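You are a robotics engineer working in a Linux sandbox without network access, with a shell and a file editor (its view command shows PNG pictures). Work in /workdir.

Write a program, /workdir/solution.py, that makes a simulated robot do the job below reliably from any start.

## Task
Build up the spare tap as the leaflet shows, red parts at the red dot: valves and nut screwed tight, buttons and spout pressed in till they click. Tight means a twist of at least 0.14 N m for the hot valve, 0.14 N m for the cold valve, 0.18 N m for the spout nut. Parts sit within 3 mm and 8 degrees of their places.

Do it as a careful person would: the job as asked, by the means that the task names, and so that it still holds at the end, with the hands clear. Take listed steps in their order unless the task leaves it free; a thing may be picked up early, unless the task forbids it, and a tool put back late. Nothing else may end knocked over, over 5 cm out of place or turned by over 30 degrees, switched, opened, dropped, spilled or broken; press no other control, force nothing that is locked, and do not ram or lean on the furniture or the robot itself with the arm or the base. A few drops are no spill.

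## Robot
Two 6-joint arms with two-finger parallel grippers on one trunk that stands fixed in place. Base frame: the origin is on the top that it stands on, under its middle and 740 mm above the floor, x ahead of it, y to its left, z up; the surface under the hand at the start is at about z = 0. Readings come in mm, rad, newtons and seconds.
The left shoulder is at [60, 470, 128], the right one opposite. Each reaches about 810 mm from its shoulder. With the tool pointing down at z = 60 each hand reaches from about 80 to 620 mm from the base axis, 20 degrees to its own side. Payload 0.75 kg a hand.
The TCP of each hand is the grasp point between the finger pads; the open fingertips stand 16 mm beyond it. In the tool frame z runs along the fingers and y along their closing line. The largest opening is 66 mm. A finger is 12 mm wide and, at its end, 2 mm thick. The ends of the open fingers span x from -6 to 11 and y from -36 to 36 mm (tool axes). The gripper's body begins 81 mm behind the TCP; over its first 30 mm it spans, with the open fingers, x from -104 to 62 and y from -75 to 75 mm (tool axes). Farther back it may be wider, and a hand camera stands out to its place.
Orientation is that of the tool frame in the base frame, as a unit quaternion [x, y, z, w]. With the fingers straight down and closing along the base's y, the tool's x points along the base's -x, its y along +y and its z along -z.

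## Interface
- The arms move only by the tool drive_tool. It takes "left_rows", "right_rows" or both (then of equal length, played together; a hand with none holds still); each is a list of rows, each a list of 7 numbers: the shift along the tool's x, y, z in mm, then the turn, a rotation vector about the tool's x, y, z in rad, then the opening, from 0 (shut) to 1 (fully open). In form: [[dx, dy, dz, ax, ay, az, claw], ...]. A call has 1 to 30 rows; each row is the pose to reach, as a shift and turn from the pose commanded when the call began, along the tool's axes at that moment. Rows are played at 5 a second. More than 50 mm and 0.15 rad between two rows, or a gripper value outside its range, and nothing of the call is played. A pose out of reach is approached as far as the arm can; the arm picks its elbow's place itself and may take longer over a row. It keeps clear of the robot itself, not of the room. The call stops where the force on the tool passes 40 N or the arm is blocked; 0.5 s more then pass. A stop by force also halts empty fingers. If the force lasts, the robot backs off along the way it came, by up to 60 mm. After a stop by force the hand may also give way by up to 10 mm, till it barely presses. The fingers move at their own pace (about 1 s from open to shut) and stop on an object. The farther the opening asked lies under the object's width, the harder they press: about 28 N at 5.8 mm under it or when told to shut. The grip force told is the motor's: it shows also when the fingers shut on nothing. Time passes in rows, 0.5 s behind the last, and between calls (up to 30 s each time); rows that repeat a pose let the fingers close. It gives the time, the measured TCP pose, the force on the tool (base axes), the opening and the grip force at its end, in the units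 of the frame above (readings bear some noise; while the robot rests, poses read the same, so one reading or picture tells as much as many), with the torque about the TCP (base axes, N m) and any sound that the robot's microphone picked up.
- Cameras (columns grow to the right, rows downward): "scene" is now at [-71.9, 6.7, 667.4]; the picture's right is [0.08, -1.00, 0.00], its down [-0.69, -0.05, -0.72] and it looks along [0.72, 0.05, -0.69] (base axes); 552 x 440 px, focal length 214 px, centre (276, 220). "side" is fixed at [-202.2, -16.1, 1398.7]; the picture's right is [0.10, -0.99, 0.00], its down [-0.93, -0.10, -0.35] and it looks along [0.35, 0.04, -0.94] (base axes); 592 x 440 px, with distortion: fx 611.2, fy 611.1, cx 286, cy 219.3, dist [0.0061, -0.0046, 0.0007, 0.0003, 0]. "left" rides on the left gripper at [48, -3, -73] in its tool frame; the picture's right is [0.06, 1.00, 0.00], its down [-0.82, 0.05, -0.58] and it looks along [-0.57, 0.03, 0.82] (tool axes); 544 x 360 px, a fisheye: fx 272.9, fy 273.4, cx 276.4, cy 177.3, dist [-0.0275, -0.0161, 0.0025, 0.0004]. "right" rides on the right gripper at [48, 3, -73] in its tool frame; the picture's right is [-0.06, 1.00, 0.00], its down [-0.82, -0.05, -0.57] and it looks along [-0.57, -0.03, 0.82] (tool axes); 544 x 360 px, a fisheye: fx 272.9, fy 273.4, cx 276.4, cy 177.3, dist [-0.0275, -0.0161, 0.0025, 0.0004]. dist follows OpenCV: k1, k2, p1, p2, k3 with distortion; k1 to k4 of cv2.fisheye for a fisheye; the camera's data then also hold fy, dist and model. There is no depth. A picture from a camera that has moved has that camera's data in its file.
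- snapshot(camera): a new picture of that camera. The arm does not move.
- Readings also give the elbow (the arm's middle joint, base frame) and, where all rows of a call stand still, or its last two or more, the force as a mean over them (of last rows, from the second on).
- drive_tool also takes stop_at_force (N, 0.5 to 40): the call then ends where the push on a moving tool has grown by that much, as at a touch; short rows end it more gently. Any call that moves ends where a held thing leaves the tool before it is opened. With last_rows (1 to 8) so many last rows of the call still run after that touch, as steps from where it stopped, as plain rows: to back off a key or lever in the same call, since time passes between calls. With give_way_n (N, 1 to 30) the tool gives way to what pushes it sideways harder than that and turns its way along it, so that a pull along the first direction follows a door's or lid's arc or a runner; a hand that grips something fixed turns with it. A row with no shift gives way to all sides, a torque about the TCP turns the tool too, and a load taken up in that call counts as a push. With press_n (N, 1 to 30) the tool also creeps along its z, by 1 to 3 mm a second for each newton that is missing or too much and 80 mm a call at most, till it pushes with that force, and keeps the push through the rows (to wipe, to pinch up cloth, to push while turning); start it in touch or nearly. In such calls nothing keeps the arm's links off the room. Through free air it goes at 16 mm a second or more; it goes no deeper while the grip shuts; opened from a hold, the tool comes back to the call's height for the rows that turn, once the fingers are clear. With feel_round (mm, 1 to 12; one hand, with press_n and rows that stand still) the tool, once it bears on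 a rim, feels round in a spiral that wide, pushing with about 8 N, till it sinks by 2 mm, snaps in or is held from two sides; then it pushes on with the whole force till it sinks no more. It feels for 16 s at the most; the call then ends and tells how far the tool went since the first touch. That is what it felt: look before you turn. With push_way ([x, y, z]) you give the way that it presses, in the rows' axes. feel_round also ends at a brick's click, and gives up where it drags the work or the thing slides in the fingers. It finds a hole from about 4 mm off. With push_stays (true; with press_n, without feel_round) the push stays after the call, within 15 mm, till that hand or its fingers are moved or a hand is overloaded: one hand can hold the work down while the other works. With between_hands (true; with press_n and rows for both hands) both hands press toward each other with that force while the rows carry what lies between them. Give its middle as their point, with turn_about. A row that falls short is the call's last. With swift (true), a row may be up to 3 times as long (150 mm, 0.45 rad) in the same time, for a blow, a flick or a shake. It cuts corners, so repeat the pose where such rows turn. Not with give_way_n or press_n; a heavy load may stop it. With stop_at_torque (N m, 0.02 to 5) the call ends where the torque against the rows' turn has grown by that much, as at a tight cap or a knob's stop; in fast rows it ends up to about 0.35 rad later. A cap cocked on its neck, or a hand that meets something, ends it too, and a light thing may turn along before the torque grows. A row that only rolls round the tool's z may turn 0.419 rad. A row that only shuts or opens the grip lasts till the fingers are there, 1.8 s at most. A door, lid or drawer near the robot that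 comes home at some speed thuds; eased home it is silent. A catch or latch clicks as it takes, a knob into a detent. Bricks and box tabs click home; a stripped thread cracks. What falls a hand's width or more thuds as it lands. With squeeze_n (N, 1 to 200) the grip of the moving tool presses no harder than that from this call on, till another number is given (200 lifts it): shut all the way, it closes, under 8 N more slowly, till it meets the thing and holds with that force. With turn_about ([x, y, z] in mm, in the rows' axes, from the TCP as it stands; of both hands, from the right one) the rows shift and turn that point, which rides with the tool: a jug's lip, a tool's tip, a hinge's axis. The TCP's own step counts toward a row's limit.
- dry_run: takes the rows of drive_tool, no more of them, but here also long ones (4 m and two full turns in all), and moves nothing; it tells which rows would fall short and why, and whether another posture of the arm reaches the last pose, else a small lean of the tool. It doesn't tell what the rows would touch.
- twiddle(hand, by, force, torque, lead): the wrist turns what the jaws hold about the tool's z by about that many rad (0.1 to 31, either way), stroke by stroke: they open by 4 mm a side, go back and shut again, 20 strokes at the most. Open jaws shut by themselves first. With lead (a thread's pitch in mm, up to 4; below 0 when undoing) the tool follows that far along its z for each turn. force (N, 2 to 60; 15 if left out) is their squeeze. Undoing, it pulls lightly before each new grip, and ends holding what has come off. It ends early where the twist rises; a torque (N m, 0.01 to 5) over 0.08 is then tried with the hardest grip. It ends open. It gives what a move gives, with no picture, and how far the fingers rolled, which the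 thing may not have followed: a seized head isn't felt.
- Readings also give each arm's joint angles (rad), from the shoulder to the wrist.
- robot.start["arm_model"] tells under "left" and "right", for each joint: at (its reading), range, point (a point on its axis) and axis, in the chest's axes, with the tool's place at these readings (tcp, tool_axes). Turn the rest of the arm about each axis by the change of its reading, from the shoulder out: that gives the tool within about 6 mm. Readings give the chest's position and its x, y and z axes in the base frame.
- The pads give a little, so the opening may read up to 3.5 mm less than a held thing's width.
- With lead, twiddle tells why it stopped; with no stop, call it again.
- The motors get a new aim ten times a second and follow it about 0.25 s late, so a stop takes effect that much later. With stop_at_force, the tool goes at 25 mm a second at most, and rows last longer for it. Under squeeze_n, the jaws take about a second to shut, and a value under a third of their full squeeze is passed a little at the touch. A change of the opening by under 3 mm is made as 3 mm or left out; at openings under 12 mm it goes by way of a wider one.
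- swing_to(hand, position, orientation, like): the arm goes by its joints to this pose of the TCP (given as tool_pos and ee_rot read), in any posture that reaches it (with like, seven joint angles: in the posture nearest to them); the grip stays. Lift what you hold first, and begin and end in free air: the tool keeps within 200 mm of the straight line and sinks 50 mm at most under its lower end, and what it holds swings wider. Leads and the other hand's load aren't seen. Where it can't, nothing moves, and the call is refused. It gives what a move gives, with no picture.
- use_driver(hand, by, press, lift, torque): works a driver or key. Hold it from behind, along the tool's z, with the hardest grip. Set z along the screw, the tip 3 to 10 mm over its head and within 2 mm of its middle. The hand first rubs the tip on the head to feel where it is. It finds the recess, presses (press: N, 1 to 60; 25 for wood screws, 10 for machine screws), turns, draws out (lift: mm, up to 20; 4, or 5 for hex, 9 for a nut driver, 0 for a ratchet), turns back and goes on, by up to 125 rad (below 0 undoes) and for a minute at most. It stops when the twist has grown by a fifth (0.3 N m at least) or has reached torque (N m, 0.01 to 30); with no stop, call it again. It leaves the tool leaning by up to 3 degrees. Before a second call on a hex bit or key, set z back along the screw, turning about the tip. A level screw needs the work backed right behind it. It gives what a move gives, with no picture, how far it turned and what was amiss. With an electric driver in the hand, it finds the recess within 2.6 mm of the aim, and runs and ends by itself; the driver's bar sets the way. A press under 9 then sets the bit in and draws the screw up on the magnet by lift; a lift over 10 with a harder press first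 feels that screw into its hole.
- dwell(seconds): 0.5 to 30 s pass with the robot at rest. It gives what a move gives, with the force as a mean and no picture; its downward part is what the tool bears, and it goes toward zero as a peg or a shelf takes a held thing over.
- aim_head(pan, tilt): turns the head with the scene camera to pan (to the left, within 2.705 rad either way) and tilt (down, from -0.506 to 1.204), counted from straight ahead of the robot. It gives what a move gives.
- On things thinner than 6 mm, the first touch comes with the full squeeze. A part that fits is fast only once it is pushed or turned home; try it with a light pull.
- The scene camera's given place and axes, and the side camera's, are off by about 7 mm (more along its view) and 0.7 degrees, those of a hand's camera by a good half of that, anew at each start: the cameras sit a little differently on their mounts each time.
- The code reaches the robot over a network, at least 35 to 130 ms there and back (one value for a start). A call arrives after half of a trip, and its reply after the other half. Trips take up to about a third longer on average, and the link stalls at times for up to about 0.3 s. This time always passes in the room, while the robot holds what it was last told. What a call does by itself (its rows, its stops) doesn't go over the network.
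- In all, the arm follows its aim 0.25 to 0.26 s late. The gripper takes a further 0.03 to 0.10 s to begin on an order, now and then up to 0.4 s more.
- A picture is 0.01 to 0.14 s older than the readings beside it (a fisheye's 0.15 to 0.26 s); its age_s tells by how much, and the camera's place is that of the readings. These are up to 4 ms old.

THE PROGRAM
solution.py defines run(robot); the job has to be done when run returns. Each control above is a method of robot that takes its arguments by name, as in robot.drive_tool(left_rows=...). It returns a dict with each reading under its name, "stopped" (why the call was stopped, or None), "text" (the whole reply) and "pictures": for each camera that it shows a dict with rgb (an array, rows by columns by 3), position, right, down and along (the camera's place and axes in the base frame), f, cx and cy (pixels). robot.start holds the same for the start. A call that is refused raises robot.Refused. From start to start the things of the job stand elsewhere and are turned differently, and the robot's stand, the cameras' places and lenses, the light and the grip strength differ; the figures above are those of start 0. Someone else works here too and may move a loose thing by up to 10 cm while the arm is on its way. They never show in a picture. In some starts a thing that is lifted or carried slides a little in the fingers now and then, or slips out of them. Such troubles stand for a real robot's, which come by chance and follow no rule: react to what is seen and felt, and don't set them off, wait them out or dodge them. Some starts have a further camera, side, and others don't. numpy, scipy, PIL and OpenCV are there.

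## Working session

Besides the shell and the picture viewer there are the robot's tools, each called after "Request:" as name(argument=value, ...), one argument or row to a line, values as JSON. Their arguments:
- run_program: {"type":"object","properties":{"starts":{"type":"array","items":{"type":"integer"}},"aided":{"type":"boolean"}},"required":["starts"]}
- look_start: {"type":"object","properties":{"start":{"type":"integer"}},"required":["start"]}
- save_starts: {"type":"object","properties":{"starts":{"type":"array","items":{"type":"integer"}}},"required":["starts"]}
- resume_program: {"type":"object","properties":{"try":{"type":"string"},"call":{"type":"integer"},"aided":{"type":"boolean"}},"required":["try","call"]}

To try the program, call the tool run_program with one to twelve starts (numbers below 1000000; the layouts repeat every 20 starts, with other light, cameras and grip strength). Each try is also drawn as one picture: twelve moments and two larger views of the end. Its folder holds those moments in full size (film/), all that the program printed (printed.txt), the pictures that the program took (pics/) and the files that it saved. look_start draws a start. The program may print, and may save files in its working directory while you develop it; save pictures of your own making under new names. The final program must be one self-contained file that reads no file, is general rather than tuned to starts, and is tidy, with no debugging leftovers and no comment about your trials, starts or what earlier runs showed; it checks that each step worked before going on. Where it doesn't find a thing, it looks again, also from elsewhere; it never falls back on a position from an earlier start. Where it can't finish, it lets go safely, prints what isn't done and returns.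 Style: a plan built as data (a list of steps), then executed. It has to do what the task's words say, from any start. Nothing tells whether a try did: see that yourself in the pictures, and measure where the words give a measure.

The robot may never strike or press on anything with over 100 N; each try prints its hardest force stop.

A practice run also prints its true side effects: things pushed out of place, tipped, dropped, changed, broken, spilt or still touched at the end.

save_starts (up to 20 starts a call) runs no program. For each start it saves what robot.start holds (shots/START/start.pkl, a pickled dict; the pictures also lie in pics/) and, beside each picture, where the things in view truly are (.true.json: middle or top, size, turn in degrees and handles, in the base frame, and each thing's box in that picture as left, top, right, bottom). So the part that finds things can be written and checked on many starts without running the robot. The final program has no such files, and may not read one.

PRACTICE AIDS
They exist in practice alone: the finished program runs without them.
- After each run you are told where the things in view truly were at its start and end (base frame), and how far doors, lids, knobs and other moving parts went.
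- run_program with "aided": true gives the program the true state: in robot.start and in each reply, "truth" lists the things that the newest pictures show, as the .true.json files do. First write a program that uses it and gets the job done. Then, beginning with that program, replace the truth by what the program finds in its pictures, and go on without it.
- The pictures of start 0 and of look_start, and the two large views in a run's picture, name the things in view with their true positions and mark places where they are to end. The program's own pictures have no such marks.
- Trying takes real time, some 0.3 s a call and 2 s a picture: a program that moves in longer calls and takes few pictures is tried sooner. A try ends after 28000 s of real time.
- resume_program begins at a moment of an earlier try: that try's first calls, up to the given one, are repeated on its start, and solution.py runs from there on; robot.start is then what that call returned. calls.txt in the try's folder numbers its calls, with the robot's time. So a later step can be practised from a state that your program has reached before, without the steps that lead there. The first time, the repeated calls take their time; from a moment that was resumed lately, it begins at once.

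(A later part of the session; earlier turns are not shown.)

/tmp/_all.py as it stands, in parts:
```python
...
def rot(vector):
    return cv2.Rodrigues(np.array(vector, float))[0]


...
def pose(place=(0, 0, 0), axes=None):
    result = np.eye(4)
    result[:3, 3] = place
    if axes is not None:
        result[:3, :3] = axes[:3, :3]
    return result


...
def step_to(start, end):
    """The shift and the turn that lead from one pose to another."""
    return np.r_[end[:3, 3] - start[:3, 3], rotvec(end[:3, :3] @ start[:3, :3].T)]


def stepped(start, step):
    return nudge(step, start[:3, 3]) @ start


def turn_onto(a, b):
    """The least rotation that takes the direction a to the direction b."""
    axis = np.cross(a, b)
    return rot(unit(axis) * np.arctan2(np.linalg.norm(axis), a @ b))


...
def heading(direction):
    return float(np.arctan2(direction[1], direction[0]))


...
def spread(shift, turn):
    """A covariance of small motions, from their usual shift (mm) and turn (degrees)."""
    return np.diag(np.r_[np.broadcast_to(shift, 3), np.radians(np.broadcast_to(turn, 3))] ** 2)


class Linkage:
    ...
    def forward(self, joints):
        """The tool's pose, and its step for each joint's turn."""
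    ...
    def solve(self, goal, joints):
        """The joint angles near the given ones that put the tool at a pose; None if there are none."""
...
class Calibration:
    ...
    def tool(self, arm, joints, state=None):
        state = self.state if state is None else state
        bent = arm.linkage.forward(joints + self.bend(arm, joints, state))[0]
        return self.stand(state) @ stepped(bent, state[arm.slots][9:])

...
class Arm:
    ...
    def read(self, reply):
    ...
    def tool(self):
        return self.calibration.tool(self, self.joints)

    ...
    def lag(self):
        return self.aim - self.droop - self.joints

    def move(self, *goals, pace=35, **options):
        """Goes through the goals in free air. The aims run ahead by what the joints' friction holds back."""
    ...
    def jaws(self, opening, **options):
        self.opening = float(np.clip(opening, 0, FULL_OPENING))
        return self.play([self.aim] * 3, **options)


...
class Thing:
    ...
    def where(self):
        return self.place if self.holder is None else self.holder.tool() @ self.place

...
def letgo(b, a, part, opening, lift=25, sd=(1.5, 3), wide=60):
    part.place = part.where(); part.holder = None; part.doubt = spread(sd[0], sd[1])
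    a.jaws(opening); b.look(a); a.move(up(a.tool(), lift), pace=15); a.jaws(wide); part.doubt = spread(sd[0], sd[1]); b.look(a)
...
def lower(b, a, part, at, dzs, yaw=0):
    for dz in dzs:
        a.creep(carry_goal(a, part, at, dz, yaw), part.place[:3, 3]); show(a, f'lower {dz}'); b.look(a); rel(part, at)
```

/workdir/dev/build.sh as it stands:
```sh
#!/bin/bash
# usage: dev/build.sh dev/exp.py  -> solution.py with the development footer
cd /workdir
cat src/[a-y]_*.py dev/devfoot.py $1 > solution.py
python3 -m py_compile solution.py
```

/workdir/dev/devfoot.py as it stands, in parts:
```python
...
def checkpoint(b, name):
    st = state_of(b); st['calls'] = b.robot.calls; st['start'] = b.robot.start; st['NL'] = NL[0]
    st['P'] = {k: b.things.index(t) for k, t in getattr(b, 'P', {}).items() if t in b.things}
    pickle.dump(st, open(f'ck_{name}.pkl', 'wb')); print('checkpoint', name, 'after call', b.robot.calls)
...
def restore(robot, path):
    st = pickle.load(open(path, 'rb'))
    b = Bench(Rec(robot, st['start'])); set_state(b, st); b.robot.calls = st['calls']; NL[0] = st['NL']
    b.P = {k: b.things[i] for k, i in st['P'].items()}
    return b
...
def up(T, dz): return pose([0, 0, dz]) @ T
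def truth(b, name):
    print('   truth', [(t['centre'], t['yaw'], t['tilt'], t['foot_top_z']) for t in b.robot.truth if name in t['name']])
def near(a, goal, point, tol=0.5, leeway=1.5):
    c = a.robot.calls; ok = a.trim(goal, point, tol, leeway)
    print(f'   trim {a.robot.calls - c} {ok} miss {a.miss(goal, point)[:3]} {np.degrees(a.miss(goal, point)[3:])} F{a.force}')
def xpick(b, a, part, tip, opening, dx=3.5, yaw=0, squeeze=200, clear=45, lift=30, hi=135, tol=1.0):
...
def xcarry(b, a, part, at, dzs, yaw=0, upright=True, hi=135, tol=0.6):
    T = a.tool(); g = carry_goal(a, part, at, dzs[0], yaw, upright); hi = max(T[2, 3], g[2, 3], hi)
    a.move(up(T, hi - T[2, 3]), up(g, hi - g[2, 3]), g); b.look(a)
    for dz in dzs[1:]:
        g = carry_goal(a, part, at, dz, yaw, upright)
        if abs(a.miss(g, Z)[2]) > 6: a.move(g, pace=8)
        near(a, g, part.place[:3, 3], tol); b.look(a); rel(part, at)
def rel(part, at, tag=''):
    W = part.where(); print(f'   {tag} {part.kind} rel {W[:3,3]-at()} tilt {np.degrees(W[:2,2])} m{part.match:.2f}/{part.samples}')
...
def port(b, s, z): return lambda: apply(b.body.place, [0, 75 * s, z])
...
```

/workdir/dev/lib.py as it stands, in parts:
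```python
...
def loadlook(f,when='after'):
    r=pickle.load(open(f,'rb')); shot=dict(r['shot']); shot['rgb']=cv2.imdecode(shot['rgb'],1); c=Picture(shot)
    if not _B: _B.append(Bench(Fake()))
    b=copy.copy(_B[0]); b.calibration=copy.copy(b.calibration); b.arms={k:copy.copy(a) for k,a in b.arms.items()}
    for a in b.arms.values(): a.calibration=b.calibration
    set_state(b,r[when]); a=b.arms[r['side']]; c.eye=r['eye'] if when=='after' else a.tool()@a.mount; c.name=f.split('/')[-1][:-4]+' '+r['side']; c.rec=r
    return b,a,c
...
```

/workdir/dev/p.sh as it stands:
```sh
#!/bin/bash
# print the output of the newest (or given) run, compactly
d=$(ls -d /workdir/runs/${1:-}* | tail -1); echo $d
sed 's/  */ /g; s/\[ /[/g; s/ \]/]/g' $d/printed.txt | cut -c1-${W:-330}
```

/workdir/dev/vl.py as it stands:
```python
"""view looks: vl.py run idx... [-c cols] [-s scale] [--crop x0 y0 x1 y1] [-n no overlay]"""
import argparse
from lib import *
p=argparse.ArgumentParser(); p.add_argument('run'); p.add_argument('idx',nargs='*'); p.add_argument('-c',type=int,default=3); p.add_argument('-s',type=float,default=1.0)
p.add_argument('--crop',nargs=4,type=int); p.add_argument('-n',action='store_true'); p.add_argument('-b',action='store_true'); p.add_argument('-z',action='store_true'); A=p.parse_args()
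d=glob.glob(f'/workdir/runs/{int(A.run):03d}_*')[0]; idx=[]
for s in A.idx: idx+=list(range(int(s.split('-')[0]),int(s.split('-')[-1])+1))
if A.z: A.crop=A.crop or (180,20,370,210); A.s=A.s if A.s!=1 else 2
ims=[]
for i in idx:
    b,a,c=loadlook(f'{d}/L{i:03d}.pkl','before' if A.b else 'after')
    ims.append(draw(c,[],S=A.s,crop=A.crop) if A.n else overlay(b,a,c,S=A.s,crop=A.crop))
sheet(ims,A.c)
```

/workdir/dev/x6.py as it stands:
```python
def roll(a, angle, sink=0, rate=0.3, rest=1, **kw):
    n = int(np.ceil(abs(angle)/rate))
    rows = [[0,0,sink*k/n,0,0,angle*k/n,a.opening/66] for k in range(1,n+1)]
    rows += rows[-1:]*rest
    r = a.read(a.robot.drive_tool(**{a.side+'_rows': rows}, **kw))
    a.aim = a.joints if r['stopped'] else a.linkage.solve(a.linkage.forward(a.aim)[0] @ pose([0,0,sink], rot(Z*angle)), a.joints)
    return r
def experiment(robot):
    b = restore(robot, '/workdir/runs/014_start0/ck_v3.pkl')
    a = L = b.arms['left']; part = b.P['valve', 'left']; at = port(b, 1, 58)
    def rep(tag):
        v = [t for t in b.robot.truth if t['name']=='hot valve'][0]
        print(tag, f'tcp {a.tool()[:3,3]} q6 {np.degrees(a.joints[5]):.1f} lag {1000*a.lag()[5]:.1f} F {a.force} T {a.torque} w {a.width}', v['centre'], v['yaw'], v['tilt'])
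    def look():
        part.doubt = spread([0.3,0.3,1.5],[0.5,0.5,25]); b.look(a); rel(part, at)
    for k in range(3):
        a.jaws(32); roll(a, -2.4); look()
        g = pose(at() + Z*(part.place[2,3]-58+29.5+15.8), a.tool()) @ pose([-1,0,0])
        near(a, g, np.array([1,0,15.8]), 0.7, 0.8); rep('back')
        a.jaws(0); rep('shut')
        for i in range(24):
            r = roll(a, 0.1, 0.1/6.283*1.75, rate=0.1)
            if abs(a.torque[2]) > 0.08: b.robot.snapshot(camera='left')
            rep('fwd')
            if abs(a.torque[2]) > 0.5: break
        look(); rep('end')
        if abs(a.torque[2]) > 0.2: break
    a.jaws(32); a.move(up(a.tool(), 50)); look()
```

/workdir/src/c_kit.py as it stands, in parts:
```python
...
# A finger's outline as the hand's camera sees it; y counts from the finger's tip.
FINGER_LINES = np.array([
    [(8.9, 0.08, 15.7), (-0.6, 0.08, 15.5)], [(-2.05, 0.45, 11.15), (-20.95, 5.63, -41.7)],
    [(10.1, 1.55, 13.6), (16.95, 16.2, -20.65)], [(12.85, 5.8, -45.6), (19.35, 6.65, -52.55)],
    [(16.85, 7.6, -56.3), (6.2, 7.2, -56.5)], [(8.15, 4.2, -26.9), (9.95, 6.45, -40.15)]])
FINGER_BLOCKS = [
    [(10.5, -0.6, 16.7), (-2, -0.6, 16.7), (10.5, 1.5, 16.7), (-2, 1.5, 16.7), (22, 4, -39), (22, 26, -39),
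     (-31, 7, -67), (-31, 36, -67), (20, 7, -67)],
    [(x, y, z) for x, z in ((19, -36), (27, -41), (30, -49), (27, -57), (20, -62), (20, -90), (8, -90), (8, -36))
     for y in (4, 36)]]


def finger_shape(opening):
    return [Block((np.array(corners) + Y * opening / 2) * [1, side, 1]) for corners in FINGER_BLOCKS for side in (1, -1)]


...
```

```bash
cd /workdir && dev/p.sh 015 | sed 's/tcp //; s/F \[[^]]*\] //' | cut -c1-130 | head -90
```

```text
/workdir/runs/015_start0
 look 55 left call 182 match 0.45 corr [-0.38 1.34 0.04] [0.14 0.08 0.02] [9.22 76.71 84.67] cpu 0.2
 valve rel [-0.34 -0.18 -9.27] tilt [-0.23 0.08] m0.42/153
 trim 1 True miss [-0.22 -0.1 -0.27] [-0.19 -0.11 -0.23] F[-2.4 3.2 -1.5]
back [10.54 76.31 95.44] q6 128.3 lag 2.0 T [-0.08 -0.08 -0.01] w 32.0 [323.0, 55.0, 107.0] 107.0 0
shut [10.35 76.51 96.52] q6 128.1 lag 4.5 T [-0.03 -0.1 -0.02] w 19.4 [323.0, 55.0, 107.0] 107.0 0
fwd [10.47 76.49 96.52] q6 122.9 lag -4.8 T [0.09 0.02 0.] w 19.4 [323.0, 55.0, 107.0] 102.0 0
fwd [10.58 76.46 96.51] q6 117.3 lag -5.8 T [0.05 -0.03 0.03] w 19.4 [323.0, 55.0, 107.0] 97.0 0
fwd [10.8 76.43 96.52] q6 111.3 lag -2.3 T [0.15 0.06 0.01] w 19.4 [323.0, 55.0, 107.0] 91.0 0
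fwd [11.11 76.41 96.41] q6 105.8 lag -5.9 T [0.01 -0.09 0.03] w 19.4 [324.0, 55.0, 107.0] 85.0 1
fwd [11.22 76.39 96.4] q6 100.0 lag -5.2 T [0.05 -0.04 0.02] w 19.4 [324.0, 55.0, 107.0] 79.0 1
fwd [11.33 76.37 96.39] q6 94.2 lag -4.1 T [0.05 0. 0.01] w 19.4 [324.0, 55.0, 107.0] 74.0 1
fwd [11.44 76.24 96.4] q6 88.5 lag -4.1 T [0.08 0. 0.01] w 19.4 [324.0, 55.0, 107.0] 68.0 1
fwd [11.56 76.22 96.39] q6 82.5 lag 0.6 T [0.03 0.01 0.02] w 19.4 [324.0, 55.0, 107.0] 62.0 1
fwd [11.56 76.1 96.3] q6 77.0 lag -4.0 T [0.08 -0.02 -0.01] w 19.4 [324.0, 55.0, 107.0] 57.0 1
fwd [11.57 75.98 96.29] q6 71.3 lag -3.9 T [-0.25 -0.12 0.05] w 19.4 [324.0, 55.0, 107.0] 51.0 1
fwd [11.59 75.97 96.27] q6 65.6 lag -4.9 T [-0.12 -0.04 0.06] w 19.4 [324.0, 55.0, 107.0] 45.0 1
fwd [11.59 75.85 96.28] q6 59.8 lag -3.3 T [-0.16 -0.1 0.09] w 19.4 [324.0, 55.0, 107.0] 39.0 1
fwd [11.6 75.83 96.16] q6 54.1 lag -2.8 T [-0.01 0.02 0.02] w 19.4 [324.0, 55.0, 107.0] 34.0 1
fwd [11.61 75.7 96.18] q6 48.5 lag -5.3 T [-0.3 -0.12 0.05] w 19.4 [324.0, 55.0, 107.0] 28.0 1
fwd [11.51 75.39 96.26] q6 42.8 lag -5.6 T [-0.33 -0.09 0.02] w 19.4 [323.0, 55.0, 107.0] 22.0 0
fwd [11.42 75.27 96.26] q6 37.1 lag -7.1 T [-0.25 0.08 0.03] w 19.4 [323.0, 55.0, 107.0] 17.0 0
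fwd [11.42 75.15 96.26] q6 31.4 lag -7.8 T [0.01 0.03 0.02] w 19.4 [323.0, 55.0, 107.0] 11.0 0
fwd [11.43 75.14 96.16] q6 25.9 lag -10.9 T [0.04 0.06 0.] w 19.4 [323.0, 55.0, 107.0] 6.0 0
fwd [11.34 75.13 96.15] q6 20.0 lag -8.5 T [0.04 0.04 0.05] w 19.4 [323.0, 55.0, 107.0] 0.0 0
fwd [11.35 75.01 96.15] q6 14.3 lag -9.4 T [0.06 0.04 0.03] w 19.4 [323.0, 55.0, 107.0] -6.0 1
fwd [11.35 75. 96.14] q6 8.2 lag -2.1 T [0.03 -0.03 0.01] w 19.4 [323.0, 55.0, 106.0] -12.0 1
fwd [11.36 74.89 96.03] q6 2.8 lag -7.3 T [0.02 0.14 0.04] w 19.4 [323.0, 55.0, 106.0] -17.0 1
fwd [11.16 74.88 96.03] q6 -3.1 lag -5.7 T [-0.14 -0.09 0.03] w 19.4 [323.0, 55.0, 106.0] -23.0 0
fwd [11.07 74.76 96.04] q6 -8.7 lag -7.0 T [0.08 0.04 0.02] w 19.4 [323.0, 55.0, 106.0] -29.0 0
 look 56 left call 210 match 0.45 corr [-0.31 -1.08 -0.03] [-0.12 -0.03 0.] [10.75 73.68 96.] cpu 0.2
 valve rel [-0.33 0.13 -9.96] tilt [0.14 0.18] m0.40/99
end [10.75 73.68 96.] q6 -8.7 lag -7.0 T [0.08 0.04 0.02] w 19.4 [323.0, 55.0, 106.0] -29.0 0
 look 57 left call 213 match 0.46 corr [-0.27 1.49 -0.02] [0.11 0.04 -0.02] [11.55 75.72 95.97] cpu 0.2
 valve rel [-0.26 -0.07 -10.3] tilt [-0.28 0.21] m0.46/119
 trim 2 True miss [-0.33 0.34 -0.31] [-0.09 -0.07 0.01] F[2.5 -2.8 0.2]
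back [10.57 75.91 94.66] q6 128.4 lag 0.5 T [0.09 0.04 -0.01] w 32.3 [323.0, 55.0, 106.0] -29.0 0
shut [10.47 75.89 94.67] q6 128.6 lag -3.5 T [-0.03 -0.04 0.03] w 19.7 [324.0, 55.0, 106.0] -29.0 1
fwd [10.49 75.86 94.67] q6 123.1 lag -8.5 T [-0.06 -0.07 0.04] w 19.7 [324.0, 55.0, 106.0] -34.0 1
fwd [10.6 75.83 94.68] q6 117.6 lag -11.1 T [-0.15 -0.09 0.02] w 19.7 [324.0, 55.0, 106.0] -40.0 1
fwd [10.62 75.79 94.67] q6 111.8 lag -9.9 T [-0.15 -0.11 0.04] w 19.7 [324.0, 55.0, 106.0] -46.0 1
fwd [10.63 75.86 94.57] q6 105.9 lag -7.6 T [-0.16 -0.08 0.04] w 19.7 [324.0, 55.0, 106.0] -51.0 1
fwd [10.65 75.83 94.47] q6 99.9 lag -2.6 T [-0.16 -0.1 0.04] w 19.7 [324.0, 55.0, 106.0] -57.0 1
fwd [10.66 75.8 94.55] q6 94.6 lag -10.2 T [-0.26 -0.12 0.04] w 19.7 [324.0, 55.0, 106.0] -63.0 1
fwd [10.68 75.86 94.47] q6 89.2 lag -16.1 T [-0.1 -0.08 0.1] w 19.7 [324.0, 55.0, 106.0] -68.0 1
fwd [10.69 75.83 94.47] q6 83.7 lag -20.2 T [-0.17 -0.14 0.12] w 19.7 [324.0, 55.0, 106.0] -74.0 1
fwd [10.7 75.81 94.36] q6 78.4 lag -28.0 T [-0.21 -0.06 0.23] w 19.7 [324.0, 55.0, 106.0] -79.0 1
fwd [10.71 75.78 94.37] q6 73.0 lag -33.2 T [-0.03 0.01 0.25] w 19.7 [324.0, 55.0, 106.0] -84.0 1
fwd [10.73 75.85 94.37] q6 67.1 lag -29.5 T [-0.21 -0.1 0.26] w 19.7 [324.0, 55.0, 106.0] -90.0 1
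fwd [10.74 75.82 94.17] q6 61.5 lag -31.7 T [0.06 0. 0.24] w 19.7 [324.0, 55.0, 106.0] -91.0 0
fwd [10.86 75.9 93.97] q6 55.3 lag -25.1 T [0.07 0.03 0.17] w 19.7 [324.0, 55.0, 106.0] -91.0 0
fwd [10.87 75.87 93.87] q6 49.3 lag -19.5 T [-0.19 -0.1 0.11] w 19.4 [324.0, 55.0, 106.0] -91.0 0
fwd [10.98 75.85 93.76] q6 44.0 lag -26.4 T [0.08 0.07 0.2] w 19.4 [324.0, 55.0, 106.0] -91.0 0
fwd [11.09 75.83 93.77] q6 39.0 lag -39.2 T [-0.08 -0.03 0.36] w 19.4 [324.0, 55.0, 106.0] -91.0 0
fwd [11.19 75.71 93.77] q6 33.2 lag -37.8 T [-0.1 -0.05 0.27] w 19.7 [324.0, 55.0, 106.0] -91.0 0
fwd [11.2 75.68 93.67] q6 26.6 lag -23.3 T [-0.11 -0.01 0.19] w 19.7 [324.0, 55.0, 106.0] -91.0 0
fwd [11.11 75.77 93.67] q6 20.6 lag -18.3 T [-0.05 0.01 0.13] w 19.7 [324.0, 55.0, 106.0] -91.0 0
fwd [11.22 75.65 93.67] q6 15.0 lag -20.9 T [0.03 0.04 0.15] w 19.4 [324.0, 55.0, 106.0] -91.0 0
fwd [11.22 75.63 93.67] q6 10.5 lag -41.8 T [-0.08 0. 0.28] w 19.4 [324.0, 55.0, 106.0] -91.0 0
fwd [11.33 75.41 93.69] q6 4.5 lag -36.9 T [-0.05 -0.05 0.25] w 19.7 [324.0, 55.0, 106.0] -91.0 0
fwd [11.24 75.6 93.67] q6 -1.7 lag -30.0 T [-0.05 0.03 0.24] w 19.7 [324.0, 55.0, 106.0] -91.0 0
fwd [11.15 75.68 93.67] q6 -7.9 lag -21.8 T [-0.02 0.01 0.16] w 19.7 [324.0, 55.0, 106.0] -91.0 0
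 look 58 left call 259 match 0.44 corr [-0.47 -1.45 0.27] [-0.2 -0.07 0.15] [10.68 74.23 93.94] cpu 0.2
 valve rel [-0.19 0.17 -10.27] tilt [0.13 0.23] m0.38/103
end [10.68 74.23 93.94] q6 -7.9 lag -21.8 T [-0.02 0.01 0.16] w 19.7 [324.0, 55.0, 106.0] -91.0 0
 look 59 left call 262 match 0.46 corr [-0.66 1.53 -0.03] [0.15 -0.04 -0.06] [8.17 76.28 93.] cpu 0.2
 valve rel [-0.32 -0.05 -10.82] tilt [0. 0.23] m0.47/121
 trim 5 True miss [-0.38 -0.49 0.24] [0.22 0.29 -0.09] F[1.6 -1.1 1.8]
back [10.97 76.77 93.75] q6 127.9 lag -0.4 T [0.08 0.03 0.] w 31.6 [324.0, 55.0, 106.0] -91.0 0
shut [10.88 76.87 93.62] q6 127.7 lag 2.2 T [0.03 -0.02 0.08] w 19.4 [324.0, 55.0, 106.0] -91.0 0
fwd [11.01 76.93 93.65] q6 124.2 lag -36.5 T [-0.04 -0.05 0.28] w 19.7 [324.0, 55.0, 106.0] -91.0 0
fwd [11.25 76.99 93.64] q6 117.8 lag -24.6 T [-0.06 -0.09 0.25] w 19.7 [324.0, 55.0, 106.0] -91.0 0
fwd [11.79 77.46 93.64] q6 111.9 lag -21.4 T [-0.07 -0.08 0.16] w 19.7 [324.0, 55.0, 106.0] -91.0 0
fwd [12.02 77.33 93.63] q6 105.8 lag -14.3 T [-0.05 -0.1 0.14] w 19.4 [324.0, 55.0, 106.0] -91.0 0
fwd [12.35 77.61 93.62] q6 101.1 lag -32.7 T [-0.05 -0.1 0.28] w 19.4 [324.0, 55.0, 106.0] -91.0 0
fwd [13.39 77.98 93.42] q6 95.4 lag -33.2 T [0.07 -0.04 0.31] w 19.7 [324.0, 55.0, 106.0] -91.0 0
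fwd [13.92 78.23 93.45] q6 89.5 lag -30.7 T [0.05 0.02 0.25] w 19.7 [324.0, 55.0, 106.0] -91.0 0
fwd [14.75 78.01 93.64] q6 83.2 lag -19.4 T [0.04 -0.06 0.22] w 19.7 [324.0, 55.0, 106.0] -91.0 0
fwd [15.36 77.46 93.47] q6 77.3 lag -17.7 T [0.02 0. 0.15] w 19.4 [324.0, 55.0, 106.0] -91.0 0
fwd [15.16 77.05 93.46] q6 72.4 lag -32.2 T [0.04 -0.06 0.27] w 19.4 [323.0, 55.0, 106.0] -91.0 0
fwd [15.27 76.63 93.46] q6 67.0 lag -36.6 T [-0.12 -0.16 0.31] w 19.4 [323.0, 55.0, 106.0] -91.0 0
fwd [14.59 76.19 93.47] q6 60.8 lag -29.2 T [-0.12 -0.01 0.27] w 19.7 [323.0, 55.0, 106.0] -91.0 0
fwd [13.59 75.48 93.54] q6 54.6 lag -20.2 T [-0.21 -0.17 0.19] w 19.7 [323.0, 55.0, 106.0] -91.0 0
fwd [12.81 75.44 93.56] q6 48.6 lag -16.5 T [-0.29 -0.08 0.1] w 19.4 [323.0, 55.0, 106.0] -91.0 0
fwd [12.33 75.23 93.44] q6 43.5 lag -27.3 T [-0.14 -0.06 0.19] w 19.4 [323.0, 55.0, 106.0] -91.0 0
fwd [12.04 75.33 93.42] q6 38.5 lag -40.1 T [0.02 0. 0.34] w 19.4 [323.0, 55.0, 106.0] -91.0 0
fwd [11.75 75.21 93.42] q6 32.4 lag -33.4 T [-0.03 0.03 0.27] w 19.7 [323.0, 55.0, 106.0] -91.0 0
fwd [11.57 75.09 93.42] q6 26.5 lag -30.3 T [-0.01 0.01 0.21] w 19.7 [324.0, 55.0, 106.0] -91.0 0
fwd [11.28 75.07 93.22] q6 20.3 lag -22.7 T [-0.01 -0.02 0.16] w 19.7 [324.0, 55.0, 106.0] -91.0 0
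fwd [11.19 74.96 93.11] q6 14.8 lag -25.6 T [-0.04 -0.01 0.17] w 19.4 [324.0, 55.0, 106.0] -91.0 0
```

```bash
cd /workdir/dev && export OMP_NUM_THREADS=1 OPENBLAS_NUM_THREADS=1 && cat > off.py <<'EOF'
from lib import *
from scipy.optimize import least_squares
import sys
fs=[f for r in sys.argv[1:] for f in sorted(glob.glob(f'/workdir/runs/{int(r):03d}_*/L*.pkl'))]
D=[]
for f in fs:
    b,a,c=loadlook(f)
    if a.side=='left' and c.rec['match']>0.38: D.append((a.joints.copy(),c.eye.copy()))
print(len(D))
a=b.arms['left']; cal=b.calibration
def res(p,free):
    st=np.zeros(36); st[:6]=p[:6]; st[6:15]=p[6:15]
    M=stepped(a.mount,np.r_[p[15:21]]*free); out=[]
    for q,E in D:
        T=cal.tool(a,q,st)@M; P=pose([0,0,100])
        d=step_to(T@P,E@P); out+=list(d[:3]/0.3)+list(d[3:]/np.radians(0.15))
    return np.r_[out,p[:3]/5,p[3:6]/0.01,p[6:12]/0.023,p[12:15]/0.007,p[15:18]/3,p[18:]/0.01]
for free in ([0]*6,[1,1,0,0,0,0],[1,1,0,1,1,0]):
    r=least_squares(res,np.zeros(21),args=(np.array(free),),loss='soft_l1')
    e=r.fun[:6*len(D)].reshape(-1,6)
    print(free,'mount',r.x[15:18],np.degrees(r.x[18:]),'rms',e.std(0)*[.3,.3,.3,.15,.15,.15],'joints',np.degrees(r.x[6:15]))
print(a.mount[:3,3])
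EOF
python3 off.py 12 14 15
```

```text
70
[0, 0, 0, 0, 0, 0] mount [0. 0. 0.] [0. 0. 0.] rms [0.54 0.74 0.36 0.09 0.09 0.04] joints [ 1.1   1.1  -0.83 -2.01 -1.26 -2.33  0.33 -0.09  0.02]
[1, 1, 0, 0, 0, 0] mount [-1.16  0.05  0.  ] [0. 0. 0.] rms [0.28 0.19 0.36 0.09 0.09 0.04] joints [ 0.94  1.09 -0.68 -1.99 -1.41 -2.65  0.39 -0.02  0.02]
[1, 1, 0, 1, 1, 0] mount [-0.98  0.02 -0.  ] [-0.02 -0.13  0.  ] rms [0.28 0.19 0.36 0.05 0.07 0.04] joints [ 0.93  0.95 -0.68 -1.96 -1.35 -2.65  0.38 -0.02  0.03]
[ 46.89  -0.96 -72.55]
```

```bash
cd /workdir && python3 - <<'EOF'
import re
s=open('src/c_kit.py').read()
old=s[s.index('FINGER_LINES = np.array(['):s.index('def finger_shape')]
new='''FINGER_LINES = np.array([
    [(7.8, 0.08, 15.7), (-1.7, 0.08, 15.5)], [(-3.15, 0.45, 11.15), (-22.05, 5.63, -41.7)],
    [(9.0, 1.55, 13.6), (15.85, 16.2, -20.65)], [(11.75, 5.8, -45.6), (18.25, 6.65, -52.55)],
    [(15.75, 7.6, -56.3), (5.1, 7.2, -56.5)], [(7.05, 4.2, -26.9), (8.85, 6.45, -40.15)]])
FINGER_BLOCKS = [
    [(9.4, -0.6, 16.7), (-3.1, -0.6, 16.7), (9.4, 1.5, 16.7), (-3.1, 1.5, 16.7), (21, 4, -39), (21, 26, -39),
     (-32, 7, -67), (-32, 36, -67), (19, 7, -67)],
    [(x, y, z) for x, z in ((18, -36), (26, -41), (29, -49), (26, -57), (19, -62), (19, -90), (7, -90), (7, -36))
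     for y in (4, 36)]]


'''
open('src/c_kit.py','w').write(s.replace(old,new))
s=open('dev/devfoot.py').read()
s=s.replace('dx=3.5','dx=2.4')
s+='''def roll(a, angle, sink=0, rate=0.3, rest=1, **kw):
    n = int(np.ceil(abs(angle)/rate))
    rows = [[0,0,sink*k/n,0,0,angle*k/n,a.opening/66] for k in range(1,n+1)]
    rows += rows[-1:]*rest
    r = a.read(a.robot.drive_tool(**{a.side+'_rows': rows}, **kw))
    a.aim = a.joints if r['stopped'] else a.linkage.solve(a.linkage.forward(a.aim)[0] @ pose([0,0,sink], rot(Z*angle)), a.joints)
    return r
def yaw_of(a): return np.degrees(heading(-a.tool()[:3,0]))
def tr(b, name, k=0):
    v = [t for t in b.robot.truth if name in t['name']]
    return ' '.join(f"{t['centre']} {t['yaw']} {t['tilt']}" for t in v)
def xscrew(b, a, part, at, tip, opening, pitch, lo, hi, tight, strokes=14, name='hot'):
    """part is held at first"""
    part.place = part.where(); part.holder = None
    def rep(tag): print(tag, f'tcp {a.tool()[:3,3]} yaw {yaw_of(a):.0f} lag {1000*a.lag()[5]:.1f} F {a.force} Tz {a.torque[2]} w {a.width}', tr(b, name))
    def look():
        part.doubt = spread([0.3,0.3,1.0],[0.5,0.5,25]); b.look(a); rel(part, at)
    yaw = yaw_of(a)
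    for k in range(strokes):
        if k:
            a.jaws(opening); roll(a, -np.radians(hi-yaw), rate=0.41); look(); yaw = hi
            g = pose(np.r_[part.place[:2,3], part.place[2,3]+tip+15.8], turn_onto(a.tool()[:3,2], -Z) @ a.tool()[:3,:3])
            near(a, g, 15.8*Z, 0.8, 1.0); a.jaws(0); rep('shut')
        ang = np.radians(yaw-lo); q = a.joints[5]
        r = roll(a, ang, ang/6.283*pitch, rate=0.25, stop_at_torque=0.12); yaw += np.degrees(a.joints[5]-q); rep('fwd')
        if r['stopped'] or a.torque[2] > 0.13:
            for i in range(12):
                roll(a, 0.06); yaw -= np.degrees(0.06); rep('  tight')
                if a.torque[2] > tight: break
            if a.torque[2] > 0.15: break
    look()
'''
open('dev/devfoot.py','w').write(s)
EOF
cat > dev/x7.py <<'EOF'
def experiment(robot):
    b = restore(robot, '/workdir/runs/014_start0/ck_v3.pkl')
    for a in b.arms.values(): a.mount[0,3] -= 1.1
    b.calibration.doubt[:6,:6] += spread(0.7, 0.05)
    a = L = b.arms['left']; part = b.P['valve', 'left']; at = port(b, 1, 58)
    b.look(a); print(yaw_of(a))
    y = yaw_of(a)
    xscrew(b, a, part, at, 29, 30, 1.75, y-1, y+170, 0.22)
    a.jaws(32); a.move(up(a.tool(), 50)); b.look(a); rel(part, at)
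    checkpoint(b, 'v4')
    part = b.P['seal']; at = port(b, 0, 64)
    xpick(b, a, part, -0.3, 40, squeeze=5, hi=160); truth(b, 'seal')
    xcarry(b, a, part, at, [30, 3, 3], tol=0.45, hi=150); truth(b, 'seal')
    checkpoint(b, 's')
EOF
dev/build.sh dev/x7.py
```

```text
(no output)
```

Request:
resume_program(
  try="runs/014_start0",
  call=179,
  aided=true,
)

```text
start 0: the program crashed; ended at 246 s after 34 calls; force stops 0; side effects: mx seal is still touched; picture: runs/016_start0/film.png
truly, at the start (base frame, mm): valve jumper middle [223.0, 140.0, 42.0], turned -90.0 degrees; fibre washer middle [223.0, 80.0, 35.0], turned -90.0 degrees; valve shroud middle [368.0, 145.0, 41.0], turned -90.0 degrees; cross head middle [338.0, 240.0, 33.0], turned -110.0 degrees; valve jumper middle [223.0, -180.0, 42.0], turned -90.0 degrees; fibre washer middle [223.0, -120.0, 35.0], turned -90.0 degrees; valve shroud middle [368.0, -185.0, 41.0], turned -90.0 degrees; cross head middle [338.0, -280.0, 33.0], turned -70.0 degrees; spout seal middle [223.0, 15.0, 36.0], turned -90.0 degrees; hot valve middle [298.0, 155.0, 60.0], turned -90.0 degrees; index button middle [253.0, 225.0, 30.0], turned -90.0 degrees; cold valve middle [298.0, -195.0, 60.0], turned -90.0 degrees; index button middle [253.0, -265.0, 30.0], turned -90.0 degrees; spout nut middle [223.0, -55.0, 33.0], turned -90.0 degrees; swan neck spout middle [425.0, -205.0, 117.0], turned 180.0 degrees; mixer body middle [350.0, -20.0, 56.0], turned -90.0 degrees
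truly, at the end (base frame, mm): fibre washer middle [324.0, 55.0, 81.0], turned -95.0 degrees; valve shroud middle [368.0, 145.0, 41.0], turned -90.0 degrees; cross head middle [338.0, 240.0, 33.0], turned -110.0 degrees; valve jumper middle [223.0, -180.0, 42.0], turned -90.0 degrees; fibre washer middle [223.0, -120.0, 35.0], turned -90.0 degrees; valve shroud middle [368.0, -185.0, 41.0], turned -90.0 degrees; cross head middle [338.0, -280.0, 33.0], turned -70.0 degrees; spout seal middle [224.0, 15.0, 60.0], turned -90.0 degrees; hot valve middle [324.0, 55.0, 106.0], turned -88.0 degrees; index button middle [253.0, 225.0, 30.0], turned -90.0 degrees; cold valve middle [298.0, -195.0, 60.0], turned -90.0 degrees; index button middle [253.0, -265.0, 30.0], turned -90.0 degrees; spout nut middle [223.0, -55.0, 33.0], turned -90.0 degrees; swan neck spout middle [424.0, -205.0, 117.0], turned -180.0 degrees; mixer board middle [313.0, -20.0, 30.0], turned -90.0 degrees; mixer body middle [350.0, -20.0, 56.0], turned -90.0 degrees
 left call 200 match 0.48 corr [-0.52 -0.06  0.11] [ 0.1  -0.09 -0.02] tcp [ 9.84 74.56 95.13] cpu 0.2
    valve rel [-0.17 -0.44 -9.69] tilt [-0.09 -0.18] m0.49/82
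  look 59 left call 203 match 0.47 corr [-0.27  0.    0.09] [0.05 0.03 0.01] tcp [ 10.15  74.01 143.69] cpu 0.2
    valve rel [-0.35 -0.44 -9.66] tilt [-0.12 -0.19] m0.38/66
checkpoint v4 after call 203
  look 60 left call 205 match 0.46 corr [ 0.31 -1.59 -0.39] [ 0.02 -0.02 -0.03] tcp [-87.55  32.45  71.8 ] cpu 0.2
  look 61 left call 207 match 0.43 corr [-0.13 -0.33  0.05] [ 0.02 -0.02  0.01] tcp [-88.06  34.39  36.51] cpu 0.2
   trim 0 True miss [-0.3   0.63 -0.21] [ 0.03  0.14 -0.53] F[-1.  -1.3  0.3]
  look 62 left call 209 match 0.47 corr [ 0.09  0.13 -0.07] [ 0.   -0.01  0.01] tcp [-87.28  34.24  25.42] cpu 0.2
at grip t241.8 [ 0.33 -0.54  0.14] [-0.02 -0.15  0.54] F[-1.  -1.3  0.3] T[ 0.09  0.01 -0.01] w40.5 lag[ -4.1    8.1   10.39   6.8   -3.74 -11.99]
shut t244.4 [ 0.34 -0.33 -0.57] [ 0.1  -0.15  0.19] F[-0.6  0.8  2.8] T[ 0.01  0.02 -0.02] w24.5 lag[-4.25  6.53 10.59  7.59 -4.34 -6.41]
   grip force 5.9
  look 63 left call 211 match 0.48 corr [ 0.01 -0.03 -0.02] [-0.01  0.01  0.01] tcp [-87.27  34.41  24.69] cpu 0.2 | seal in hand [ 2.61 -0.32 14.75] tilt [1.26 0.03] m0.46/97
  look 64 left call 213 match 0.46 corr [ 0.09 -0.34  0.04] [ 0.02 -0.02  0.  ] tcp [-86.4   35.13  48.78] cpu 0.2 | seal in hand [ 2.83 -0.23 14.5 ] tilt [ 1.96 -0.07] m0.47/97
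lifted t246.3 [-86.4   35.13  48.78] [ 0.8  -0.07  0.35] F[ 0.   0.2 -1.3] T[-0.08 -0.03  0.  ] w24.5 lag[ -2.43 -24.83  -4.01   7.78   3.09  -8.41]
   truth [([224.0, 15.0, 60.0], -90.0, 1, [58.0, 62.0])]
Traceback (most recent call last):
  File "solution.py", line 923, in run
    try: experiment(robot)
         ~~~~~~~~~~^^^^^^^
  File "solution.py", line 1012, in experiment
    xcarry(b, a, part, at, [30, 3, 3], tol=0.45, hi=150); truth(b, 'seal')
    ~~~~~~^^^^^^^^^^^^^^^^^^^^^^^^^^^^^^^^^^^^^^^^^^^^^^
  File "solution.py", line 955, in xcarry
    a.move(up(T, hi - T[2, 3]), up(g, hi - g[2, 3]), g); b.look(a)
    ~~~~~~^^^^^^^^^^^^^^^^^^^^^^^^^^^^^^^^^^^^^^^^^^^^^
  File "solution.py", line 693, in move
    raise Setback(f"the {self.side} arm can't reach that far")
<run_path>.Setback: the left arm can't reach that far
```

```bash
cd /workdir && dev/p.sh 016 | head -24 | cut -c1-200; cat > dev/x7.py <<'EOF'
def experiment(robot):
    b = restore(robot, '/workdir/runs/016_start0/ck_v4.pkl')
    a = L = b.arms['left']
    part = b.P['seal']; at = port(b, 0, 64)
    xpick(b, a, part, -0.3, 40, squeeze=5, hi=140); truth(b, 'seal')
    xcarry(b, a, part, at, [30, 3, 3], tol=0.45, hi=115); truth(b, 'seal')
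    checkpoint(b, 's')
    letgo(b, a, part, 32); rel(part, at); truth(b, 'seal')
    checkpoint(b, 's2')
    part = b.P['nut']
    xpick(b, a, part, 5, 52, dx=0, hi=115); truth(b, 'nut')
    xcarry(b, a, part, at, [30, 7], tol=0.5, hi=120); truth(b, 'nut')
    checkpoint(b, 'n')
    lower(b, a, part, at, [2, -2, -5, -7]); truth(b, 'nut'); truth(b, 'seal')
    checkpoint(b, 'n2')
EOF
dev/build.sh dev/x7.py
```

```text
/workdir/runs/016_start0
 look 55 left call 180 match 0.45 corr [-0.34 0.93 -0.01] [-0.04 0.01 0.] tcp [9.89 75.51 84.74] cpu 0.2
-68.37136643149766
fwd tcp [9.8 75.62 84.94] yaw -69 lag -10.7 F [-0.6 1.2 0.4] Tz 0.07 w 26.9 [323.0, 55.0, 107.0] 106.0 0
 look 56 left call 184 match 0.44 corr [-0.34 -0.67 -0.07] [0.12 0.14 -0.03] tcp [9.52 75.14 84.37] cpu 0.2
 valve rel [-0.42 -0.03 -9.11] tilt [-0.46 -0.02] m0.42/177
 trim 2 True miss [-0.25 0.13 -0.85] [-0.57 -0.08 -0.08] F[-0.7 1.8 -0.7]
shut tcp [9.64 74.72 95.12] yaw 101 lag 0.1 F [-1.8 2. 0.] Tz 0.0 w 19.7 [323.0, 55.0, 107.0] 106.0 0
fwd tcp [10.69 76.04 94.64] yaw -69 lag -6.4 F [0.2 1.1 -0.5] Tz 0.1 w 19.7 [324.0, 55.0, 106.0] -64.0 1
 look 57 left call 191 match 0.45 corr [-0.53 -0.46 -0.14] [0.06 0.03 -0.05] tcp [10.73 74.38 94.2] cpu 0.2
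 valve rel [-0.37 -0.19 -9.67] tilt [-0.46 -0.06] m0.42/129
 trim 2 True miss [-0.6 -0.05 -0.81] [-0.57 -0.49 -0.01] F[0.6 0.4 -1.4]
shut tcp [10.4 74.55 95.12] yaw 101 lag 3.4 F [2.4 -3.5 -1.] Tz -0.02 w 19.4 [324.0, 55.0, 106.0] -64.0 0
 [195 drive_tool] stopped in row 3 (left hand): the torque grew by the amount asked; the commanded pose is now the measured one 
fwd tcp [10.54 74.58 95.04] yaw 86 lag 1.4 F [-0.1 -0.9 0.8] Tz -0.2 w 19.4 [324.0, 55.0, 106.0] -80.0 0
 tight tcp [10.54 74.58 95.04] yaw 85 lag -55.8 F [-1. 1.3 0.] Tz 0.19 w 19.4 [324.0, 55.0, 106.0] -81.0 0
 tight tcp [10.45 74.59 95.04] yaw 82 lag -56.1 F [-1.3 0. -0.4] Tz 0.2 w 19.4 [324.0, 55.0, 106.0] -82.0 0
 tight tcp [10.46 74.6 95.03] yaw 79 lag -59.0 F [0. -1.1 2.] Tz 0.19 w 19.4 [324.0, 55.0, 106.0] -85.0 0
 tight tcp [10.37 74.62 95.03] yaw 75 lag -57.7 F [-2.2 1.2 0.8] Tz 0.25 w 19.4 [324.0, 55.0, 106.0] -88.0 0
 look 58 left call 200 match 0.48 corr [-0.52 -0.06 0.11] [0.1 -0.09 -0.02] tcp [9.84 74.56 95.13] cpu 0.2
 valve rel [-0.17 -0.44 -9.69] tilt [-0.09 -0.18] m0.49/82
 look 59 left call 203 match 0.47 corr [-0.27 0. 0.09] [0.05 0.03 0.01] tcp [10.15 74.01 143.69] cpu 0.2
 valve rel [-0.35 -0.44 -9.66] tilt [-0.12 -0.19] m0.38/66
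checkpoint v4 after call 203
```

Request:
resume_program(
  try="runs/016_start0",
  call=203,
  aided=true,
)

```text
start 0: the program ran to its end; ended at 305 s after 70 calls; force stops 0; side effects: mx nut is still touched; picture: runs/017_start0/film.png
truly, at the start (base frame, mm): valve jumper middle [223.0, 140.0, 42.0], turned -90.0 degrees; fibre washer middle [223.0, 80.0, 35.0], turned -90.0 degrees; valve shroud middle [368.0, 145.0, 41.0], turned -90.0 degrees; cross head middle [338.0, 240.0, 33.0], turned -110.0 degrees; valve jumper middle [223.0, -180.0, 42.0], turned -90.0 degrees; fibre washer middle [223.0, -120.0, 35.0], turned -90.0 degrees; valve shroud middle [368.0, -185.0, 41.0], turned -90.0 degrees; cross head middle [338.0, -280.0, 33.0], turned -70.0 degrees; spout seal middle [223.0, 15.0, 36.0], turned -90.0 degrees; hot valve middle [298.0, 155.0, 60.0], turned -90.0 degrees; index button middle [253.0, 225.0, 30.0], turned -90.0 degrees; cold valve middle [298.0, -195.0, 60.0], turned -90.0 degrees; index button middle [253.0, -265.0, 30.0], turned -90.0 degrees; spout nut middle [223.0, -55.0, 33.0], turned -90.0 degrees; swan neck spout middle [425.0, -205.0, 117.0], turned 180.0 degrees; mixer body middle [350.0, -20.0, 56.0], turned -90.0 degrees
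truly, at the end (base frame, mm): fibre washer middle [323.0, 55.0, 81.0], turned -95.0 degrees; valve shroud middle [368.0, 145.0, 41.0], turned -90.0 degrees; cross head middle [338.0, 240.0, 33.0], turned -110.0 degrees; valve jumper middle [223.0, -180.0, 42.0], turned -90.0 degrees; fibre washer middle [223.0, -120.0, 35.0], turned -90.0 degrees; valve shroud middle [368.0, -185.0, 41.0], turned -90.0 degrees; cross head middle [338.0, -280.0, 33.0], turned -70.0 degrees; spout seal middle [323.0, -21.0, 88.0], turned -88.0 degrees; hot valve middle [323.0, 55.0, 106.0], turned -88.0 degrees; index button middle [253.0, 225.0, 30.0], turned -90.0 degrees; cold valve middle [298.0, -195.0, 60.0], turned -90.0 degrees; index button middle [253.0, -265.0, 30.0], turned -90.0 degrees; spout nut middle [323.0, -20.0, 90.0], turned -90.0 degrees; swan neck spout middle [424.0, -205.0, 117.0], turned -180.0 degrees; mixer body middle [350.0, -20.0, 56.0], turned -90.0 degrees; mixer board middle [313.0, -20.0, 30.0], turned -90.0 degrees
1.11  0.03 19.3 ] tilt [ 0.08 -0.09] m0.50/297
lifted t284.4 [-89.45 -32.86  36.19] [1.34 0.39 0.06] F[-1.   0.5 -2.4] T[-0.08 -0.01 -0.01] w35.0 lag[ -0.93 -34.08 -13.2    2.87   8.26  -6.87]
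   truth [([223.0, -53.0, 50.0], -90.0, 1, [40.0, 59.0])]
  look 75 left call 253 match 0.47 corr [ 0.71 -0.17 -0.11] [-0.03  0.   -0.03] tcp [ 12.95   2.41 109.65] cpu 0.3 | nut in hand [ 0.77  0.03 19.09] tilt [ 1.08 -0.17] m0.46/296
   trim 10 False miss [-1.1   1.58 -0.6 ] [0.79 0.34 0.34] F[ 0.2  0.5 -0.6]
  look 76 left call 265 match 0.45 corr [ 0.57  0.11 -0.03] [0.05 0.12 0.04] tcp [13.17 -0.61 90.82] cpu 0.3 | nut in hand [ 0.68  0.13 19.07] tilt [ 1.36 -0.5 ] m0.47/297
    nut rel [ 1.6  -1.31  7.57] tilt [-0.5  0.4] m0.47/297
   truth [([325.0, -21.0, 104.0], -90.0, 1, [94.0, 113.0])]
checkpoint n after call 265
lower 2 t300.9 [11.29  0.97 78.54] [-0.22  1.31 -0.49] F[ 2.  -4.  -1.1] T[-0.05 -0.08  0.  ] w35.0 lag[  2.37 -26.14 -11.12   5.44  14.88  -3.56]
  look 77 left call 267 match 0.42 corr [-0.01 -0.19  0.02] [0.01 0.06 0.02] tcp [11.28  0.78 78.56] cpu 0.3 | nut in hand [ 0.66  0.27 19.1 ] tilt [ 1.5  -0.92] m0.47/230
    nut rel [-0.43  0.56 -4.74] tilt [-0.13 -0.71] m0.47/230
lower -2 t302.2 [11.1   1.64 83.31] [-0.09  1.71 -0.43] F[-0.3  1.5 -2.2] T[-0.08 -0.08  0.02] w35.0 lag[ -2.35 -28.88   2.44   3.96  -3.51  -2.96]
  look 78 left call 269 match 0.45 corr [-0.2  -0.31 -0.04] [ 0.   -0.06  0.02] tcp [10.91  1.33 83.27] cpu 0.2 | nut in hand [ 0.69  0.38 19.04] tilt [ 1.27 -1.29] m0.49/286
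    nut rel [-0.75  1.33  0.02] tilt [ 0.37 -1.19] m0.49/286
lower -5 t303.7 [11.37  0.68 76.78] [-1.46  1.38 -0.18] F[ 3.3 -7.2  5.7] T[ 0.47  0.05 -0.04] w35.0 lag[ -1.8  -23.94   5.28   1.77   2.93  -2.69]
  look 79 left call 271 match 0.44 corr [ 0.02  0.16 -0.15] [-0.02 -0.07 -0.  ] tcp [11.39  0.84 76.64] cpu 0.3 | nut in hand [ 0.74  0.2  19.04] tilt [ 1.45 -1.5 ] m0.50/230
    nut rel [-0.03  0.07 -6.59] tilt [-0.13 -0.02] m0.50/230
lower -7 t305.1 [11.28  0.84 76.56] [-1.59  1.2  -0.19] F[ 3.1 -5.3  5.9] T[0.45 0.05 0.02] w35.0 lag[ -2.24 -20.37   8.26   2.56  -0.87  -2.79]
  look 80 left call 273 match 0.44 corr [ 0.1  -0.04 -0.01] [-0.01 -0.02  0.02] tcp [11.38  0.81 76.56] cpu 0.3 | nut in hand [ 0.71  0.07 19.04] tilt [ 1.41 -1.36] m0.50/228
    nut rel [ 0.06 -0.12 -6.67] tilt [-0.22  0.24] m0.50/228
   truth [([323.0, -20.0, 90.0], -90.0, 0, [81.0, 100.0])]
   truth [([323.0, -21.0, 88.0], -88.0, 4, [86.0, 91.0])]
checkpoint n2 after call 273
```

```bash
cd /workdir && dev/p.sh 017 | sed -n 9,26p | cut -c1-220; cd dev; python3 vl.py 17 66-70 74 76 77 80 -z -c 3 -n
```

```text
 look 63 left call 211 match 0.48 corr [-0.03 0.02 -0.04] [0. -0. -0.] tcp [-87.48 34.55 25.04] cpu 0.2 | seal in hand [2.24 -0.3 15.1] tilt [1.44 0.03] m0.46/96
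 look 64 left call 213 match 0.45 corr [-0.05 -0.37 -0.17] [0.02 0.02 -0.01] tcp [-87.7 34.45 49.1] cpu 0.2 | seal in hand [2.45 -0.23 14.85] tilt [2.12 -0.01] m0.46/97
lifted t246.7 [-87.7 34.45 49.1] [0.45 0.02 0.57] F[-0.2 -0.2 -1.7] T[-0.09 -0.02 0.05] w24.5 lag[-4.03 -23.34 -6.82 5.6 7.35 -11.65]
 truth [([223.0, 14.0, 60.0], -90.0, 0, [58.0, 62.0])]
 look 65 left call 215 match 0.47 corr [0.6 0.47 -1.42] [0.07 0. -0.11] tcp [16.5 4.55 117.3] cpu 0.3 | seal in hand [2.6 -0.17 14.65] tilt [2.5 0.11] m0.46/97
 trim 1 True miss [0.18 -0.09 0.5] [0.08 0.04 -0.12] F[1.9 -2.7 1.6]
 look 66 left call 218 match 0.46 corr [0.32 -0.51 0.66] [-0.05 -0.02 0.05] tcp [13.62 0.13 81.96] cpu 0.2 | seal in hand [2.69 -0.12 14.53] tilt [2.77 0.49] m0.43/97
 seal rel [0.05 -0.58 3.31] tilt [-0.33 0.51] m0.43/97
 trim 10 False miss [-0.89 1.77 -8.8] [0.97 0.31 0.31] F[-0.5 1.3 -1.6]
 look 67 left call 229 match 0.45 corr [0.33 -0.06 -0.24] [-0.03 -0.02 -0.03] tcp [14.81 -1.04 90.2] cpu 0.2 | seal in hand [2.68 -0.1 14.36] tilt [2.93 0.57] m0.42/99
 seal rel [1.2 -1.86 11.72] tilt [-0.49 1.08] m0.42/99
 truth [([325.0, -21.0, 101.0], -91.0, 3, [99.0, 104.0])]
checkpoint s after call 229
 look 68 left call 231 match 0.45 corr [0.11 -0.02 0.1] [-0.02 0.02 -0.01] tcp [15.12 -0.87 90.4] cpu 0.3
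 look 69 left call 234 match 0.46 corr [0.85 -0.29 -0.03] [0.02 -0.05 -0.06] tcp [16.8 -3.25 113.04] cpu 0.3
 seal rel [-4.52 -0.3 13.91] tilt [-3.32 2.56] m0.36/95
 truth [([325.0, -21.0, 88.0], -90.0, 6, [85.0, 92.0])]
checkpoint s2 after call 234
```

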